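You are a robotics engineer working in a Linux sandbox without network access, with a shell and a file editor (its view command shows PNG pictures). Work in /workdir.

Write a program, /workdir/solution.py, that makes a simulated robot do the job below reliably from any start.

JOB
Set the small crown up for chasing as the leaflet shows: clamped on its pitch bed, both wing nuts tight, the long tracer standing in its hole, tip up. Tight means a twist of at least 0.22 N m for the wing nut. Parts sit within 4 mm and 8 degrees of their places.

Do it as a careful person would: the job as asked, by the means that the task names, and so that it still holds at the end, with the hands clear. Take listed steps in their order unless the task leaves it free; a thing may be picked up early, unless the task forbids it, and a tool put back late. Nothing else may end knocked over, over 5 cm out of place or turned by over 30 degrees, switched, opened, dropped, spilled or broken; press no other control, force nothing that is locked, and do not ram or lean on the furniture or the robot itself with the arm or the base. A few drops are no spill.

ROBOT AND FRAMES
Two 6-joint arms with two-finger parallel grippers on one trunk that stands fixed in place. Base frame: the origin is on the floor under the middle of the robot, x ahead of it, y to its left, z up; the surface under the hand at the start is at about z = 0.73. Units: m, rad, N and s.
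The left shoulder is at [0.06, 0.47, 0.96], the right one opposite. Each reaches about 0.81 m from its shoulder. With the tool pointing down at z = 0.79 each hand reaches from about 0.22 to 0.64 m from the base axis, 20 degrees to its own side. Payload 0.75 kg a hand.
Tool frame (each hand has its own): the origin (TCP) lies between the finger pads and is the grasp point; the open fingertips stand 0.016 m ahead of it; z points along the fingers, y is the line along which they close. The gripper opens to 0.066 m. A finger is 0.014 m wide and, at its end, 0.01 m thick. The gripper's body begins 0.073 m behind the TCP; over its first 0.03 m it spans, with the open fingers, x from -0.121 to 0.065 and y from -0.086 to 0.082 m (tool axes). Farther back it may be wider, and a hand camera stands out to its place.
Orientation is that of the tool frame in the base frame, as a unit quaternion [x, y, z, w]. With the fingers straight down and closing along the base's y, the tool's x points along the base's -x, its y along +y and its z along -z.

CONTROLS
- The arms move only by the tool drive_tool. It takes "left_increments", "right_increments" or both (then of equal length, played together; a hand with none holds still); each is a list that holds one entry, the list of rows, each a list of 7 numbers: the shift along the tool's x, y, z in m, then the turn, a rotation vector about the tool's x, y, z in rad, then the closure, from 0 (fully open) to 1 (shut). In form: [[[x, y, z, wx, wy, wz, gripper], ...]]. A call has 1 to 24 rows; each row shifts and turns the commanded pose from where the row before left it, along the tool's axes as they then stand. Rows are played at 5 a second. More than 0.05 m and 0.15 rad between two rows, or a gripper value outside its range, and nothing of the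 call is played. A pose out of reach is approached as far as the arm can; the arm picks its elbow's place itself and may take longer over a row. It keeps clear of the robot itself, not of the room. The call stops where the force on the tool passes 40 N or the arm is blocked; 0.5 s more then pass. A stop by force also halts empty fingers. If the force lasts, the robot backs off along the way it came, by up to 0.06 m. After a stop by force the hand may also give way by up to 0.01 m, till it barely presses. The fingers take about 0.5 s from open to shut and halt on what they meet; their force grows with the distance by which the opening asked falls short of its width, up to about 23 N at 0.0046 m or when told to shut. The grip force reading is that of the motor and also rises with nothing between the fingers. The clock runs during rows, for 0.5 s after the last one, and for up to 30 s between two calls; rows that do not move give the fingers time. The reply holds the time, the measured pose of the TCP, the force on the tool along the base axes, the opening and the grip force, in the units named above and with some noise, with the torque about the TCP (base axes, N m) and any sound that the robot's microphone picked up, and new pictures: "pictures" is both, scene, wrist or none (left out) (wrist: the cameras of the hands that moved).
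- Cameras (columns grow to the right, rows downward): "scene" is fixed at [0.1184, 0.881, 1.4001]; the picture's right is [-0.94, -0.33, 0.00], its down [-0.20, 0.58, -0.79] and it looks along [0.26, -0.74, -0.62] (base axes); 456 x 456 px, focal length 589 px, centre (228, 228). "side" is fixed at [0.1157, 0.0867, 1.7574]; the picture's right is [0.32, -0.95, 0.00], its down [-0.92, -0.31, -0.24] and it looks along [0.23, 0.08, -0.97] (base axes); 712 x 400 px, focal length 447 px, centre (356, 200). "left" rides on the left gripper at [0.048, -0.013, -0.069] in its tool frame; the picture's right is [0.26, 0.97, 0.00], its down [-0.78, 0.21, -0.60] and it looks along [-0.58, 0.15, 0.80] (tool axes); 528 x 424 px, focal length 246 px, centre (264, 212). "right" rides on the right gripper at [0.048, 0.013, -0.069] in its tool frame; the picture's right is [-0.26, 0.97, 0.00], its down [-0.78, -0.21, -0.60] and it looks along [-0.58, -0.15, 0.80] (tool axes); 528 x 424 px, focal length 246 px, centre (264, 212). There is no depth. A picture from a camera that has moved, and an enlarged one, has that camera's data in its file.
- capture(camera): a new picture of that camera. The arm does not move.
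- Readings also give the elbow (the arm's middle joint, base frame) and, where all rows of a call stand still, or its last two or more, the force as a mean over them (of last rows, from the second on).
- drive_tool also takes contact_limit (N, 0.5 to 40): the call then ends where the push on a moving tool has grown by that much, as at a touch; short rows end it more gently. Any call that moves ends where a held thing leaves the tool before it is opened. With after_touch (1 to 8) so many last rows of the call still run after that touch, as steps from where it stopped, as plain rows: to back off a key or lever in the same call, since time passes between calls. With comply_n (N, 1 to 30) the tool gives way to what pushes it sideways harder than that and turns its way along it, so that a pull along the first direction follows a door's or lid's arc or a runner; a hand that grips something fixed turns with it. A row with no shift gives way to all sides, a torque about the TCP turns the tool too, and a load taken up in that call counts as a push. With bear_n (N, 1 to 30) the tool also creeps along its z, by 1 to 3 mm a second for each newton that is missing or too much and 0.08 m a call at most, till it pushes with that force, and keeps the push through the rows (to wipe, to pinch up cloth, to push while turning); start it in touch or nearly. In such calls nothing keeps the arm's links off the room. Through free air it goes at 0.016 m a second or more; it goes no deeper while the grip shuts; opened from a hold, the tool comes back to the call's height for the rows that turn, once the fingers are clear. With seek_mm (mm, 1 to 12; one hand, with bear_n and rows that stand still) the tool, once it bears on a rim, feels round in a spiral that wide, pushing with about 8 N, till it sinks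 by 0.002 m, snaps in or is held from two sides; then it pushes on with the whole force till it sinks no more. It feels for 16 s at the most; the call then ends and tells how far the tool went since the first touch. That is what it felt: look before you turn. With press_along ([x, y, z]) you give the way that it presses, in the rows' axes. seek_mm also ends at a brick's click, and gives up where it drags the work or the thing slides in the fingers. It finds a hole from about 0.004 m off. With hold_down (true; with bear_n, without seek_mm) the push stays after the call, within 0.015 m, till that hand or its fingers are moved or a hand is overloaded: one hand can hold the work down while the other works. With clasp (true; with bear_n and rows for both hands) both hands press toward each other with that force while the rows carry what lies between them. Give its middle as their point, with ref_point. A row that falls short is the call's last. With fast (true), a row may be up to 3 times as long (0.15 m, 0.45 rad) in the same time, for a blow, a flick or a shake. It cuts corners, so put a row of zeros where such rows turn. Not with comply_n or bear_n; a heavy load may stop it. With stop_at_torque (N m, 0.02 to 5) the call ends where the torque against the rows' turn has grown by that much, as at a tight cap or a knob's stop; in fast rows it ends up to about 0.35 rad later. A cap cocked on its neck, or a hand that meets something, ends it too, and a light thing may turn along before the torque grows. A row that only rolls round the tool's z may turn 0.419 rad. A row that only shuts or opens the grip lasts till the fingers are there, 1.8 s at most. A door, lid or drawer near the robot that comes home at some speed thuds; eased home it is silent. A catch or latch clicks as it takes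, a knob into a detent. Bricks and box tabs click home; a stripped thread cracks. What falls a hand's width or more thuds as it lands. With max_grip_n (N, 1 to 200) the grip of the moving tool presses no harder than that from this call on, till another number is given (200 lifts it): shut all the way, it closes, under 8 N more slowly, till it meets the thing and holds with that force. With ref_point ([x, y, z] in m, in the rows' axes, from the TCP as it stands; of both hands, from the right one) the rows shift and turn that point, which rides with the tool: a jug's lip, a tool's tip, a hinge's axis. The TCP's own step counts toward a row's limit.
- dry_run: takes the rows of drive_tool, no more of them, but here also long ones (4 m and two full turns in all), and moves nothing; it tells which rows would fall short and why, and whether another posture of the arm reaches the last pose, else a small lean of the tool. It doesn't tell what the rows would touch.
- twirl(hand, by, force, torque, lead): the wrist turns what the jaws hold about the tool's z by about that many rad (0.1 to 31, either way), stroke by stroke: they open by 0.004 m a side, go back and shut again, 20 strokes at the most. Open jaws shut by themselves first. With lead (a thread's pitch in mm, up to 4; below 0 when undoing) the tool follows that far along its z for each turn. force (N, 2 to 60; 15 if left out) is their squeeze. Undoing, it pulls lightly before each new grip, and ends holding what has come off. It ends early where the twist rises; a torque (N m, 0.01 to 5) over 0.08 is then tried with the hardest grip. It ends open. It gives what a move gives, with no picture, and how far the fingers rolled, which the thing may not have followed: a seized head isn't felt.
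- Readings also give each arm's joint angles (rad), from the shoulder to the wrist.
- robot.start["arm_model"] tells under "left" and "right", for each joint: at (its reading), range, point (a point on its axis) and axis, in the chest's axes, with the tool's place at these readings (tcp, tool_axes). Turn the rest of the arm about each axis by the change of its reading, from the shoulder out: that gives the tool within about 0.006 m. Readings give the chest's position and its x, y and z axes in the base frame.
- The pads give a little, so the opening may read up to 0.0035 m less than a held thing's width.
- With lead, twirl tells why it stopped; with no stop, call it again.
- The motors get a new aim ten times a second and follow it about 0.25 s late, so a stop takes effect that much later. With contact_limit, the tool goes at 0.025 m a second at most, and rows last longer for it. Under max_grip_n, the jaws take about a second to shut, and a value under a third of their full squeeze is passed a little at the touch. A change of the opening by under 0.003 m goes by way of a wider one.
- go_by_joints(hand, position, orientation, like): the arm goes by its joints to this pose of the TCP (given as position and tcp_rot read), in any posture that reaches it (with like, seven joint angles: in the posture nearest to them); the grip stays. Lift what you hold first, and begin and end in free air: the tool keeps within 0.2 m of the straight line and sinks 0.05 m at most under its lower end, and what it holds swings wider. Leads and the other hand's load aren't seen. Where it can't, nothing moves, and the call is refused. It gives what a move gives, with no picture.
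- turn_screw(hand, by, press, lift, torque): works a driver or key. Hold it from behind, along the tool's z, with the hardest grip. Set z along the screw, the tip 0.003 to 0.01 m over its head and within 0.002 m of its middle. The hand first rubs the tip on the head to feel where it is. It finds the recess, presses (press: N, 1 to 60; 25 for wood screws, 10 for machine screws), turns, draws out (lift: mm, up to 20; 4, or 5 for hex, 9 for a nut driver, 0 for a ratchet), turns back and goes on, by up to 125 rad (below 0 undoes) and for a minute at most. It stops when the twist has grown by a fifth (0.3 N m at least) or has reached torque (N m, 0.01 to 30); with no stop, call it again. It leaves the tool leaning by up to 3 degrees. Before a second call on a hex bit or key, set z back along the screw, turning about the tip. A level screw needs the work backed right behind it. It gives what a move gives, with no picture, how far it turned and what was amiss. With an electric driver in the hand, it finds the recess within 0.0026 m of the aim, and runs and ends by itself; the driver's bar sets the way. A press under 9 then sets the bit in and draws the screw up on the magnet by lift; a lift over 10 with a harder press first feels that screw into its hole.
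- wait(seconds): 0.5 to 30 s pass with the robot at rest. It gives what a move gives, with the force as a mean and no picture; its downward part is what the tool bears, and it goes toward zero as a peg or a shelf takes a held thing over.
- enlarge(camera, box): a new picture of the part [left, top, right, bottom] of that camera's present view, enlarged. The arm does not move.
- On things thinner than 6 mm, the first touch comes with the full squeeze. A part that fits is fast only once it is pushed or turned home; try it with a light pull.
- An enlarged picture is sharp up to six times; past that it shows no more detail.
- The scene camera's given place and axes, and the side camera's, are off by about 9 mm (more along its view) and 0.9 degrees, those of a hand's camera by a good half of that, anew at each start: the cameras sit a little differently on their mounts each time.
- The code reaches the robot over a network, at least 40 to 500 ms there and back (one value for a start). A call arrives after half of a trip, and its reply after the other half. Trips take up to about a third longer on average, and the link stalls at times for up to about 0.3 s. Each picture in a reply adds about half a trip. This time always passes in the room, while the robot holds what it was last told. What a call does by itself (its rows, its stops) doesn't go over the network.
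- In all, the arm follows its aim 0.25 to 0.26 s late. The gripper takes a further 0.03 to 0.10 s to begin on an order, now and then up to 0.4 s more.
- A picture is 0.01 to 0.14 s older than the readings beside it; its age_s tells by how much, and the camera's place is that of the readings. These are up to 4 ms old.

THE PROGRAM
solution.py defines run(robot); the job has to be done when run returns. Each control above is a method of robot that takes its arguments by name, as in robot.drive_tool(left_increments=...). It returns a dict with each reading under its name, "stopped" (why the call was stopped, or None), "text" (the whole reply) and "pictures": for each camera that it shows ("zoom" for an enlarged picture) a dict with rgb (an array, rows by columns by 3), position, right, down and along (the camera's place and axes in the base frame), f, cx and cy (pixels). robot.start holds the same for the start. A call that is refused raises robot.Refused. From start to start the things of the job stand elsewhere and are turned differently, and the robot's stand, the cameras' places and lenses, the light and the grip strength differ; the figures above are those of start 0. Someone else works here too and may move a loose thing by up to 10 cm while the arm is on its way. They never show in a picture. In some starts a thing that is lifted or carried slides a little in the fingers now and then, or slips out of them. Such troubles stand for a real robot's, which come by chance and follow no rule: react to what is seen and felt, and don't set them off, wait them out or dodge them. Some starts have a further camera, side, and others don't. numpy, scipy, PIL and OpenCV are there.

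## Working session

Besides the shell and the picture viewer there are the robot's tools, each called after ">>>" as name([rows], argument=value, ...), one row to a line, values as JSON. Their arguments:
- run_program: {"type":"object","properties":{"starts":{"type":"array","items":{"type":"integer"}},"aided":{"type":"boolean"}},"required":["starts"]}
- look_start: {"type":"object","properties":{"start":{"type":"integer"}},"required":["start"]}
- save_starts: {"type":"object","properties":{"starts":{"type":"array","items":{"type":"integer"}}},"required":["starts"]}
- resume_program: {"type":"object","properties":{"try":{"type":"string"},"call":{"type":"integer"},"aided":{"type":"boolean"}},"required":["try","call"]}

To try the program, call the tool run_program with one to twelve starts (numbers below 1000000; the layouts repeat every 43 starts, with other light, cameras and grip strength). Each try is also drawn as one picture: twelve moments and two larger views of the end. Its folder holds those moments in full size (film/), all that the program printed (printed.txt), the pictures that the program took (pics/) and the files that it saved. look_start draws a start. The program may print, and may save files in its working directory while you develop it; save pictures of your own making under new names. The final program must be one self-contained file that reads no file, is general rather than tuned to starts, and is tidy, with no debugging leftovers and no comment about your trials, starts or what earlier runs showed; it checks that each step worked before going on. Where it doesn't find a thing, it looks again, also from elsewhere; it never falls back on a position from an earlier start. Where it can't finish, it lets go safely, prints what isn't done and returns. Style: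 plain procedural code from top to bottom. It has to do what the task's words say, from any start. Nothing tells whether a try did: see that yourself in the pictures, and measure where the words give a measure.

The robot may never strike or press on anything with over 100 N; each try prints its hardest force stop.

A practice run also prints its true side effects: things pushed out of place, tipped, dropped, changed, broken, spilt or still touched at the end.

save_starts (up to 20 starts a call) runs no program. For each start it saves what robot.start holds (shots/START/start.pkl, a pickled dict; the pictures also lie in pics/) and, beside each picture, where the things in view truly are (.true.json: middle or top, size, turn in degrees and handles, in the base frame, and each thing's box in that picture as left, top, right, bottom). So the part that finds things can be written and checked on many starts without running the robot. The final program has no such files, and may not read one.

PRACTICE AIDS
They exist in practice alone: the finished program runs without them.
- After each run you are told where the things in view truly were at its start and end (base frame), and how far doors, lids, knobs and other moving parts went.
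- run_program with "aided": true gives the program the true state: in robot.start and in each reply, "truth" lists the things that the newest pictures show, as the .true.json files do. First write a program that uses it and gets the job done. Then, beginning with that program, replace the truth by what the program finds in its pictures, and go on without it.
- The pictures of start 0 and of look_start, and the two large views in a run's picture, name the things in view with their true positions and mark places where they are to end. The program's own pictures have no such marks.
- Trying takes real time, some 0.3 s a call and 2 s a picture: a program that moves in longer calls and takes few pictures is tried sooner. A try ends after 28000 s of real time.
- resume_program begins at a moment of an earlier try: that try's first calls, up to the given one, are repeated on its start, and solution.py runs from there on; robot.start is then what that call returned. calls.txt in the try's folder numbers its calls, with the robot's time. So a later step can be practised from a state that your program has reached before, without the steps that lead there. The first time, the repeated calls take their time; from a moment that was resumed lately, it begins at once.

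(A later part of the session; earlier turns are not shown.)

```bash
cd /workdir && ls && ls src && wc -l src/*
```

```text
an1.py
an10.py
an11.py
an12.py
an13.py
an14.py
an15.py
an16.py
an17.py
an2.py
an3.py
an4.py
an5.py
an6.py
an7.py
an8.py
an9.py
ba.py
cams.pkl
col.pkl
cs.pkl
dev.py
devlib.py
exp1.py
exp2.py
fing.pkl
fit0.py
kin.py
mont.py
o.txt
pics
plot.py
refine.py
runs
shots
solution.py
src
start0
tab.py
tab2.py
vis0.py
a_geometry.py
b_things.py
c_fit.py
d_arm.py
e_room.py
f_move.py
g_look.py
  147 src/a_geometry.py
   37 src/b_things.py
   96 src/c_fit.py
  136 src/d_arm.py
   72 src/e_room.py
  140 src/f_move.py
  158 src/g_look.py
  786 total
```

```bash
cd /workdir && cat src/a_geometry.py src/b_things.py src/c_fit.py
```

```text
"""Sets the small crown up for chasing: bed, crown, bar, two wing nuts, tracer.

All places are kept in the work frame: the origin lies on the board under the middle of the clamp's base, y points
from the square hole toward the studs and z points up. Shapes are written in mm, everything else in m and rad.
"""
import cv2
import numpy as np
from scipy.spatial import ConvexHull
from scipy.spatial.transform import Rotation

MM = 0.001
DEG = np.pi / 180
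HANDS = ('left', 'right')
SIDE = {'left': -1, 'right': 1}
OTHER = {'left': 'right', 'right': 'left'}


# ---------------------------------------------------------------- poses

def shift(x=0.0, y=0.0, z=0.0):
    pose = np.eye(4)
    pose[:3, 3] = x, y, z
    return pose


def spin(axis, angle):
    """The turn about x, y or z (axis 0, 1 or 2)."""
    pose = np.eye(4)
    i, j = (axis + 1) % 3, (axis + 2) % 3
    pose[i, i] = pose[j, j] = np.cos(angle)
    pose[j, i] = np.sin(angle)
    pose[i, j] = -pose[j, i]
    return pose


def to_pose(six):
    """The pose of a shift and a rotation vector."""
    pose = shift(*six[:3])
    pose[:3, :3] = cv2.Rodrigues(np.array(six[3:], float))[0]
    return pose


def to_six(pose):
    return np.r_[pose[:3, 3], Rotation.from_matrix(pose[:3, :3]).as_rotvec()]


def inv(pose):
    return np.linalg.inv(pose)


def norm(vectors):
    return np.linalg.norm(vectors, axis=-1)


def unit(vectors):
    return vectors / (norm(vectors)[..., None] + 1e-12)


def apply(pose, points):
    return np.asarray(points) @ pose[:3, :3].T + pose[:3, 3]


def nudged(pose, six):
    """The pose shifted, and turned about its own origin, along the outer axes."""
    return shift(*pose[:3, 3]) @ to_pose(six) @ shift(*-pose[:3, 3]) @ pose


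def between(start, end):
    """The nudge that leads from one pose to another."""
    return np.r_[end[:3, 3] - start[:3, 3], Rotation.from_matrix(end[:3, :3] @ start[:3, :3].T).as_rotvec()]


# ---------------------------------------------------------------- shapes

def solid(points, drawn=True):
    """The convex body round these points: its faces, and its edges with the normals of the two faces at each."""
    hull = ConvexHull(np.array(points, float) * MM)
    faces = hull.equations
    i, k = np.nonzero(hull.neighbors > np.arange(len(faces))[:, None])
    j = hull.neighbors[i, k]
    bend = (faces[i, :3] * faces[j, :3]).sum(1)
    ends = [hull.points[hull.simplices[i, (k + n) % 3]] for n in (1, 2)]
    edges = np.stack(ends + [faces[i, :3], faces[j, :3]], 1)
    keep = (bend < 0.99999) & drawn
    return dict(faces=np.unique(faces.round(7), axis=0), edges=edges[keep], sharp=bend[keep] < 0.8,
                corners=hull.points[hull.vertices])


def block(xs, ys, zs, drawn=True):
    return solid([(x, y, z) for x in xs for y in ys for z in zs], drawn)


def circle(radius, z, x=0, y=0):
    angles = np.arange(24) * 15 * DEG
    return np.c_[x + 1.006 * radius * np.cos(angles), y + 1.006 * radius * np.sin(angles), np.full(24, z)]


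def lathed(profile, x=0, y=0, drawn=True):
    return solid(np.vstack([circle(radius, z, x, y) for radius, z in profile]), drawn)


def rim(loop, normal=(0, 0, 1)):
    """The rim of a hole in a face."""
    loop = np.array(loop, float) * MM
    normals = np.tile(normal, (len(loop), 1))
    return dict(faces=None, edges=np.stack([loop, np.roll(loop, -1, 0), normals, normals], 1),
                sharp=np.ones(len(loop), bool), corners=loop)


def oblong(xs, ys, z):
    return [(xs[0], ys[0], z), (xs[1], ys[0], z), (xs[1], ys[1], z), (xs[0], ys[1], z)]


def behind(points, eye, shape, pose, margin=-0.0001):
    """Which of the points the shape hides from the eye."""
    points, eye = apply(inv(pose), points), apply(inv(pose), eye)
    hidden = np.zeros(len(points), bool)
    for part in shape:
        faces = part['faces']
        if faces is not None:
            at_point = points @ faces[:, :3].T + faces[:, 3] - margin
            at_eye = faces[:, :3] @ eye + faces[:, 3] - margin
            crossing = at_point / (at_point - at_eye + 1e-15)
            enters = np.where(at_point > 0, np.where(at_eye < 0, crossing, 2), 0).max(1)
            leaves = np.where((at_point <= 0) & (at_eye > 0), crossing, 1).min(1)
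            hidden |= enters < leaves
    return hidden


def outline(shape, pose, eye, spacing):
    """Points on the edges seen from the eye, about `spacing` rad apart, each with the way across the edge."""
    near = apply(inv(pose), eye)
    edges = np.concatenate([part['edges'] for part in shape])
    sharp = np.concatenate([part['sharp'] for part in shape])
    facing = ((near - edges[:, :1]) * edges[:, 2:]).sum(2) > 0
    edges = edges[(facing[:, 0] != facing[:, 1]) | (facing.all(1) & sharp)]
    along, sight = edges[:, 1] - edges[:, 0], near - edges[:, :2].mean(1)
    lengths = norm(np.cross(along, sight)) / (sight ** 2).sum(1) / spacing
    ends = np.r_[0, np.cumsum(lengths)]
    steps = np.arange(0.5, ends[-1], max(1, ends[-1] / 4000))
    i = np.searchsorted(ends, steps) - 1
    points = edges[i, 0] + along[i] * ((steps - ends[i]) / lengths[i])[:, None]
    across = unit(np.cross(along[i], near - points))
    across *= np.where((across * (edges[i, 2] + edges[i, 3])).sum(1) < 0, -1, 1)[:, None]
    points, across = apply(pose, points), across @ pose[:3, :3].T
    seen = ~behind(points, eye, shape, pose)
    return points[seen], across[seen]


# ---------------------------------------------------------------- the things of the job

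STUDS = ((-68.0, 46.0), (68.0, 46.0))
BASE = [block((-85, 85), (-120, 120), (8.1, 31.6)),
        block((-87, 87), (-122, 122), (0, 8.1), drawn=False),
        rim(oblong((-30.6, 30.6), (-32.7, 82.8), 31.7)),
        rim(oblong((-7.4, 7.4), (-92.4, -77.6), 31.7))]
BASE += [lathed(profile, x, y) for x, y in STUDS for profile in (
    ((11.8, 31.6), (11.8, 36.4)), ((7.8, 36.4), (7.8, 103.1)), ((3.95, 103.1), (3.95, 122.3), (2.95, 123.8)))]
BED = [block((-27.8, 27.8), (-54.8, 54.8), (0.3, 29.7))]
CROWN = [lathed(profile) for profile in (
    ((1, -47), (9, -43), (10.5, -41), (12.5, -37), (13, -35)),
    ((13, -35), (18.5, -30), (21, -22), (20.5, -14), (19, -10)),
    ((19, -10), (21.5, -7), (20, -3)),
    ((20, -3), (24.5, 2), (28.7, 13), (29, 25), (28.5, 36), (27.5, 41), (24, 47)))]
BAR = [block((-82.5, 82.5), (-12, 12), (0, 11.7)), block((-25, 25), (-10, 10), (-3, 0), drawn=False),
       rim(circle(4.5, 11.8, -68.3)), rim(circle(4.5, 11.8, 68.3))]
WING = ((8.5, 3), (18.1, 8.1), (19.1, 10.1), (20.4, 18.4), (19.4, 20.9), (16.7, 21.9), (13, 21.9), (11, 20.6), (7, 12))
NUT = [lathed(((9.35, 0), (7.4, 12.1))), rim(circle(4.35, 12.2))]
NUT += [solid([(side * r, y, z) for r, z in WING for y in (-1.9, 1.9)]) for side in (-1, 1)]
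TRACER = [block((-4.9, 4.9), (-4.9, 4.9), (-47.3, 26)),
          solid(oblong((-4.9, 4.9), (-4.9, 4.9), 26) + oblong((-0.4, 0.4), (-4.6, 4.6), 47.7))]
BOARD_X, BOARD_Y, TABLE_Z = (-150, 220), (-370, 370), -15
STANDS = [block((x - 5, x + 5), (-210, -170), (0, 12)) for x in (-25, 65)]
STANDS += [block((x - 4, x + 4), (-307, -263), (0, 18)) for x in (107, 152)]
STANDS += [block((-75, -5), (y - 5, y + 5), (0, 20)) for y in (228.5, 279)]

FINGER = [[(x, y, z) for z, xs, ys in sections for x in xs for y in ys] for sections in (
    ((16, (-1.3, 8.7), (0, 1.4)), (-28, (-19, 16), (3, 21))),
    ((-28, (-19, 16), (3, 21)), (-38, (-23, 18), (3.5, 24)), (-58, (-31, 26), (4, 26))))]
FINGERS = [[solid(np.array(piece) * (1, side, 1)) for piece in FINGER] for side in (-1, 1)]


def fingers_at(pose, gap):
    return [(shape, pose @ shift(y=side * gap / 2)) for side, shape in zip((-1, 1), FINGERS)]


# ---------------------------------------------------------------- fitting shapes to pictures

def project(view, points):
    local = apply(inv(view['camera']), points)
    depth = np.maximum(local[..., 2:], 0.001)
    return local[..., :2] / depth * view['f'] + view['centre']


def sample(image, pixels):
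    pixels = pixels.astype(np.float32)
    return cv2.remap(image, pixels[..., 0], pixels[..., 1], cv2.INTER_LINEAR, borderMode=cv2.BORDER_REPLICATE)


def make_view(picture, camera):
    """A picture made ready for fitting: its brightness and two colour differences, and the camera's pose."""
    rgb = cv2.GaussianBlur(picture['rgb'].astype(np.float32), (0, 0), 0.7)
    mix = np.float32([[0.33, 0.33, 0.33], [1.2, -1.2, 0], [0.6, 0.6, -1.2]])
    return dict(rgb=rgb, tones=rgb @ mix.T, f=picture['f'], camera=camera, hiding=[],
                centre=np.array([picture['cx'], picture['cy']]) - 0.5)


def in_sight(view, points, border=2):
    """Which of the points lie in the picture with nothing known in front of them."""
    pixels = project(view, points)
    seen = ((pixels > border) & (pixels < np.array(view['rgb'].shape[1::-1]) - border - 1)).all(1)
    for shape, pose in view['hiding']:
        seen[seen] = ~behind(points[seen], view['camera'][:3, 3], shape, pose, 0.0006)
    return seen


def edge_points(view, shape, pose, spacing=4):
    """The shape's visible edge points, their pixels, their normals there, and how a nudge moves them along these."""
    camera = view['camera']
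    points, across = outline(shape, pose, camera[:3, 3], spacing / view['f'])
    seen = in_sight(view, points)
    points, across = points[seen], across[seen]
    flat = across @ camera[:3, :2]
    scale = view['f'] / ((points - camera[:3, 3]) @ camera[:3, 2]) / norm(flat)
    slopes = np.c_[across, np.cross(points - pose[:3, 3], across)] * scale[:, None]
    return project(view, points), unit(flat), slopes


def edge_peaks(view, pixels, normals, reach):
    """The places and strengths of the picture's edges within reach (px) across each edge point."""
    steps = np.arange(-reach - 1, reach + 1.1, 0.5)
    profile = sample(view['tones'], pixels[:, None] + normals[:, None] * steps[:, None])
    change = norm(profile[:, 2:] - profile[:, :-2])
    before, here, after = change[:, :-2], change[:, 1:-1], change[:, 2:]
    peak = (here >= before) & (here > after)
    places = steps[2:-2] + peak * 0.25 * (before - after) / np.minimum(before - 2 * here + after, -1e-6)
    return places, peak * here ** 2 / (here ** 2 + 8 ** 2)


def fit(views, shape, pose, spread, reaches=(8, 4, 3)):
    """Moves the shape, within the covariance `spread`, onto the edges in the views.

    Returns its pose, the share of its visible edges that were found, and what the pictures tell of it (information).
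    """
    prior, total = np.linalg.inv(spread), np.zeros(6)
    for reach in reaches:
        found = [(view, *edge_points(view, shape, pose)) for view in views]
        found = [(*edge_peaks(view, pixels, normals, reach), slopes) for view, pixels, normals, slopes in found
                 if len(pixels)]
        if sum(len(part[0]) for part in found) < 8:
            return pose, 0.0, np.zeros((6, 6))
        places, strengths, slopes = (np.concatenate(column) for column in zip(*found))
        step = np.zeros(6)
        for width in np.geomspace(reach / 2, max(reach / 6, 0.6), 7):
            weights = strengths * np.exp(-0.5 * ((places - (slopes @ step)[:, None]) / width) ** 2)
            support = weights.sum(1)
            offsets = (weights * places).sum(1) / (support + 1e-9)
            support = support / (support + 0.15)
            weighted = slopes.T * support / (8 * width ** 2)
            step = np.linalg.solve(weighted @ slopes + prior, weighted @ offsets - prior @ total)
        pose, total = nudged(pose, step), total + step
    return pose, support.mean(), weighted @ slopes


def best_slide(view, shape, pose, reach):
    """The slide of the shape's outline over the picture, up to `reach` px, that meets most edges, and its score."""
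    if 'edges' not in view:
        dx, dy = (cv2.Sobel(view['tones'], -1, *order) / 8 for order in ((1, 0), (0, 1)))
        change = np.stack([norm(dx * np.cos(a) + dy * np.sin(a)) for a in np.arange(8) * np.pi / 8])
        aligned = (change / (change.max(0) + 1e-6)) ** 4 * change ** 2 / (change ** 2 + 8 ** 2)
        view['edges'] = np.pad([cv2.GaussianBlur(layer, (0, 0), 1.0) for layer in aligned],
                               ((0, 0), (80, 80), (80, 80)), constant_values=0.1)
    pixels, normals, _ = edge_points(view, shape, pose)
    if len(pixels) < 8:
        return np.zeros(2), 0.0
    layers = np.round(np.arctan2(normals[:, 1], normals[:, 0]) / np.pi * 8).astype(int) % 8
    votes = sum(view['edges'][layer, v - reach:v + reach + 1, u - reach:u + reach + 1]
                for layer, (u, v) in zip(layers, np.round(pixels).astype(int) + 80)) / len(pixels)
    v, u = np.unravel_index(votes.argmax(), votes.shape)
    return np.array([u - reach, v - reach]), votes.max()
```

```bash
cd /workdir && cat src/d_arm.py src/e_room.py
```

```text
# ---------------------------------------------------------------- the arms: kinematics and calibration

UPPER, CRANK, FOREARM, WRIST = 0.3, 0.06, 0.3, 0.2
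LOWEST = np.array([-2.9, -1.7, 0.45, -2.85, 0.25, -2.92])
HIGHEST = np.array([2.9, 1.17, 2.95, 2.85, 2.1, 2.92])
DOWN = np.diag([-1.0, 1, -1, 1])
# How far off may be: the six joints' zeros, the hand's camera on its mount, and the arm's foot in the work frame.
DOUBT = np.r_[0.06, 0.01, 0.01, 0.05, 0.04, 0.04, [0.006] * 3, [0.009] * 3, 0.03, 0.03, 0.006, 0.001, 0.001]
WOBBLE = np.diag([0.0004] * 3 + [0.0015] * 3) ** 2

ARMS = {}
NOW = {}


def links(hand, angles):
    """The frames of the six joints and of the tool, from the shoulder."""
    side = SIDE[hand]
    frames = [spin(2, side * angles[0])]
    for step in (spin(1, angles[1]), shift(CRANK, 0, UPPER) @ spin(1, angles[2]),
                 shift(z=FOREARM) @ spin(2, side * angles[3]), spin(1, angles[4]), spin(2, side * angles[5]),
                 shift(z=WRIST)):
        frames.append(frames[-1] @ step)
    return frames


def solve_angles(hand, poses):
    """The joint angles that bring the tool to poses given from the shoulder; the arm is straight where too far."""
    wrist = poses[..., :3, 3] - WRIST * poses[..., :3, 2]
    upper, crank = np.hypot(UPPER, CRANK), np.arctan2(CRANK, UPPER)
    bend = np.arccos(np.clip((norm(wrist) ** 2 - upper ** 2 - FOREARM ** 2) / (2 * upper * FOREARM), -1, 1))
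    heading = np.arctan2(wrist[..., 1], wrist[..., 0])
    lean = (np.arctan2(norm(wrist[..., :2]), wrist[..., 2])
            - np.arctan2(FOREARM * np.sin(bend), upper + FOREARM * np.cos(bend)))
    forearm = Rotation.from_euler('ZY', np.stack([heading, lean + bend], -1).reshape(-1, 2)).as_matrix()
    rest = forearm.reshape(poses[..., :3, :3].shape).swapaxes(-1, -2) @ poses[..., :3, :3]
    side = SIDE[hand]
    return np.stack([side * heading, lean - crank, bend + crank, side * np.arctan2(rest[..., 1, 2], rest[..., 0, 2]),
                     np.arccos(np.clip(rest[..., 2, 2], -1, 1)), side * np.arctan2(rest[..., 2, 1], -rest[..., 2, 0])],
                    -1)


def read_angles(hand):
    return np.array(NOW[hand + '_joint angles'])[[0, 1, 3, 4, 5, 6]]


def read_tool(hand):
    """The tool's pose as the motors tell it, from the shoulder."""
    pose = shift(*(NOW[hand + '_position'] - ARMS[hand]['shoulder']))
    pose[:3, :3] = Rotation.from_quat(NOW[hand + '_tcp_rot']).as_matrix()
    return pose


def read_camera(hand, picture):
    pose = shift(*(picture['position'] - ARMS[hand]['shoulder']))
    pose[:3, :3] = Rotation.from_matrix(np.array([picture[k] for k in ('right', 'down', 'along')]).T).as_matrix()
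    return pose


def foot(hand, errors):
    return nudged(ARMS[hand]['foot'], np.r_[errors[12:], 0])


def true_tool(hand, angles):
    """Where the tool truly is, in the work frame, when the joints read these angles."""
    errors = ARMS[hand]['errors']
    return foot(hand, errors) @ links(hand, angles + errors[:6])[-1]


def tool(hand):
    angles = read_angles(hand)
    return true_tool(hand, angles) @ inv(links(hand, angles)[-1]) @ read_tool(hand)


def angles_for(hand, poses):
    """The joint readings at which the tool truly has these poses in the work frame."""
    errors = ARMS[hand]['errors']
    return solve_angles(hand, inv(foot(hand, errors)) @ poses) - errors[:6]


def in_range(angles):
    return ((angles > LOWEST) & (angles < HIGHEST)).all(-1)


def mount(hand):
    """The hand's camera in the tool's frame."""
    return ARMS[hand]['mount'] @ to_pose(ARMS[hand]['errors'][6:12])


def true_camera(hand, shot, errors):
    """The camera's true pose for a shot: the joint readings, and the camera as read in the tool's frame at them."""
    angles, camera = shot
    return foot(hand, errors) @ links(hand, angles + errors[:6])[-1] @ camera @ to_pose(errors[6:12])


def camera_slopes(hand, shot):
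    """The camera's pose, and how each of the arm's errors moves it, as a motion about the work frame's origin."""
    errors = ARMS[hand]['errors']
    camera = true_camera(hand, shot, errors)
    moves = [true_camera(hand, shot, errors + step) @ inv(camera) for step in np.eye(len(errors)) * 1e-6]
    return camera, np.array([[*move[:3, 3], move[2, 1], move[0, 2], move[1, 0]] for move in moves]).T / 1e-6


def learn_errors(hand):
    """Finds the arm's errors from all its sightings of the base."""
    arm = ARMS[hand]
    for turn in range(2):
        information, pull = np.diag(DOUBT ** -2), -arm['errors'] / DOUBT ** 2
        for shot, seen, weight in arm['sightings']:
            camera, slopes = camera_slopes(hand, shot)
            miss = to_six(seen @ inv(camera))
            if turn:
                weight = weight / (1 + (miss @ weight @ miss / 25) ** 2)
            information, pull = information + slopes.T @ weight @ slopes, pull + slopes.T @ weight @ miss
        arm['spread'] = np.linalg.inv(information)
        arm['errors'] = arm['errors'] + arm['spread'] @ pull


def note_sighting(hand, shot, seen, information):
    weight = np.linalg.inv(np.linalg.inv(information + 1e-3 * np.eye(6)) + WOBBLE)
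    sightings = ARMS[hand]['sightings']
    sightings.append((shot, seen, weight))
    del sightings[12:-12]
    learn_errors(hand)


def set_up_arms(start):
    NOW.update(start)
    for hand in HANDS:
        ARMS[hand] = arm = dict(shoulder=start['chest position'] + np.array([0.06, -0.47 * SIDE[hand], 0]),
                                errors=np.zeros(len(DOUBT)), spread=np.diag(DOUBT ** 2), sightings=[],
                                grip=0.0, held=None, trim=np.zeros(6))
        arm['foot'] = shift(*arm['shoulder'])
        arm['aim'] = read_tool(hand)
        arm['mount'] = inv(read_tool(hand)) @ read_camera(hand, start['pictures'][hand])


# ---------------------------------------------------------------- keeping clear

ROOM = [block(BOARD_X, BOARD_Y, (-60, 0)), block((-150, 700), (-900, 900), (-90, TABLE_Z)),
        block((-150, 700), (440, 900), (-90, 130)),
        solid([(x, y, z) for x, z in ((228, TABLE_Z), (360, 250), (450, TABLE_Z)) for y in (-300, 300)])]
THINGS = {}


def skin(corners, spacing):
    """Points all over the six-sided body with these eight corners (mm)."""
    corners = np.array(corners, float).reshape(2, 2, 2, 3)
    counts = [int(norm(np.diff(corners, axis=axis)).max() / spacing) + 2 for axis in range(3)]
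    shares = [np.linspace((1, 0), (0, 1), count) for count in counts]
    points = np.einsum('ai,bj,ck,ijkd->abcd', *shares, corners)
    outer = np.ones(counts, bool)
    outer[1:-1, 1:-1, 1:-1] = False
    return points[outer] * MM


def box_skin(xs, ys, zs, spacing=14):
    return skin([(x, y, z) for x in xs for y in ys for z in zs], spacing)


FINGER_SKIN = np.vstack([skin(piece, 8) for piece in FINGER])
BODY_SKIN = np.vstack([box_skin((-25, 25), (-86, 86), (-105, -72), 11), box_skin((-35, 35), (-35, 35), (-235, -105), 24),
                       box_skin((25, 65), (-26, 26), (-92, -66), 11), box_skin((-121, -35), (-32, 32), (-150, -88))])


def hand_skin(gap):
    return np.vstack([BODY_SKIN, FINGER_SKIN + (0, gap / 2, 0), FINGER_SKIN * (1, -1, 1) - (0, gap / 2, 0)])


def shape_skin(shape):
    """Points on a thing's outside: its corners, and more along its long edges."""
    points = [part['corners'][::1 + len(part['corners']) // 40] for part in shape if part['faces'] is not None]
    for edge in np.concatenate([part['edges'] for part in shape]):
        if norm(edge[1] - edge[0]) > 0.02:
            points.append(np.linspace(edge[0], edge[1], int(norm(edge[1] - edge[0]) / 0.008)))
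    return np.vstack(points)


def obstacles(but=None):
    """The convex parts of all that stands about, each with its box in the work frame."""
    bodies = [(ROOM + BASE + STANDS, np.eye(4))]
    bodies += [(thing['shape'], thing['pose']) for thing in THINGS.values()
               if thing is not but and thing['pose'] is not None]
    return [part for shape, pose in bodies for part in placed_parts(shape, pose)]


def placed_parts(shape, pose):
    corners = [(part['faces'], apply(pose, part['corners'])) for part in shape if part['faces'] is not None]
    return [(faces @ inv(pose), points.min(0), points.max(0)) for faces, points in corners]


def clearance(points, parts, enough=0.03):
    """How near the points come to the parts, up to `enough`."""
    low, high, nearest = points.min(0) - enough, points.max(0) + enough, enough
    for faces, part_low, part_high in parts:
        if (part_low < high).all() and (part_high > low).all():
            near = points[((points > part_low - enough) & (points < part_high + enough)).all(1)]
            if len(near):
                nearest = min(nearest, (near @ faces[:, :3].T + faces[:, 3]).max(1).min())
    return nearest


def moving_skin(hand):
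    """The hand as it is now, with what it holds."""
    held = ARMS[hand]['held']
    points = hand_skin(NOW[hand + '_finger_gap'])
    return points if held is None else np.vstack([points, apply(held['in_hand'], shape_skin(held['shape']))])
```

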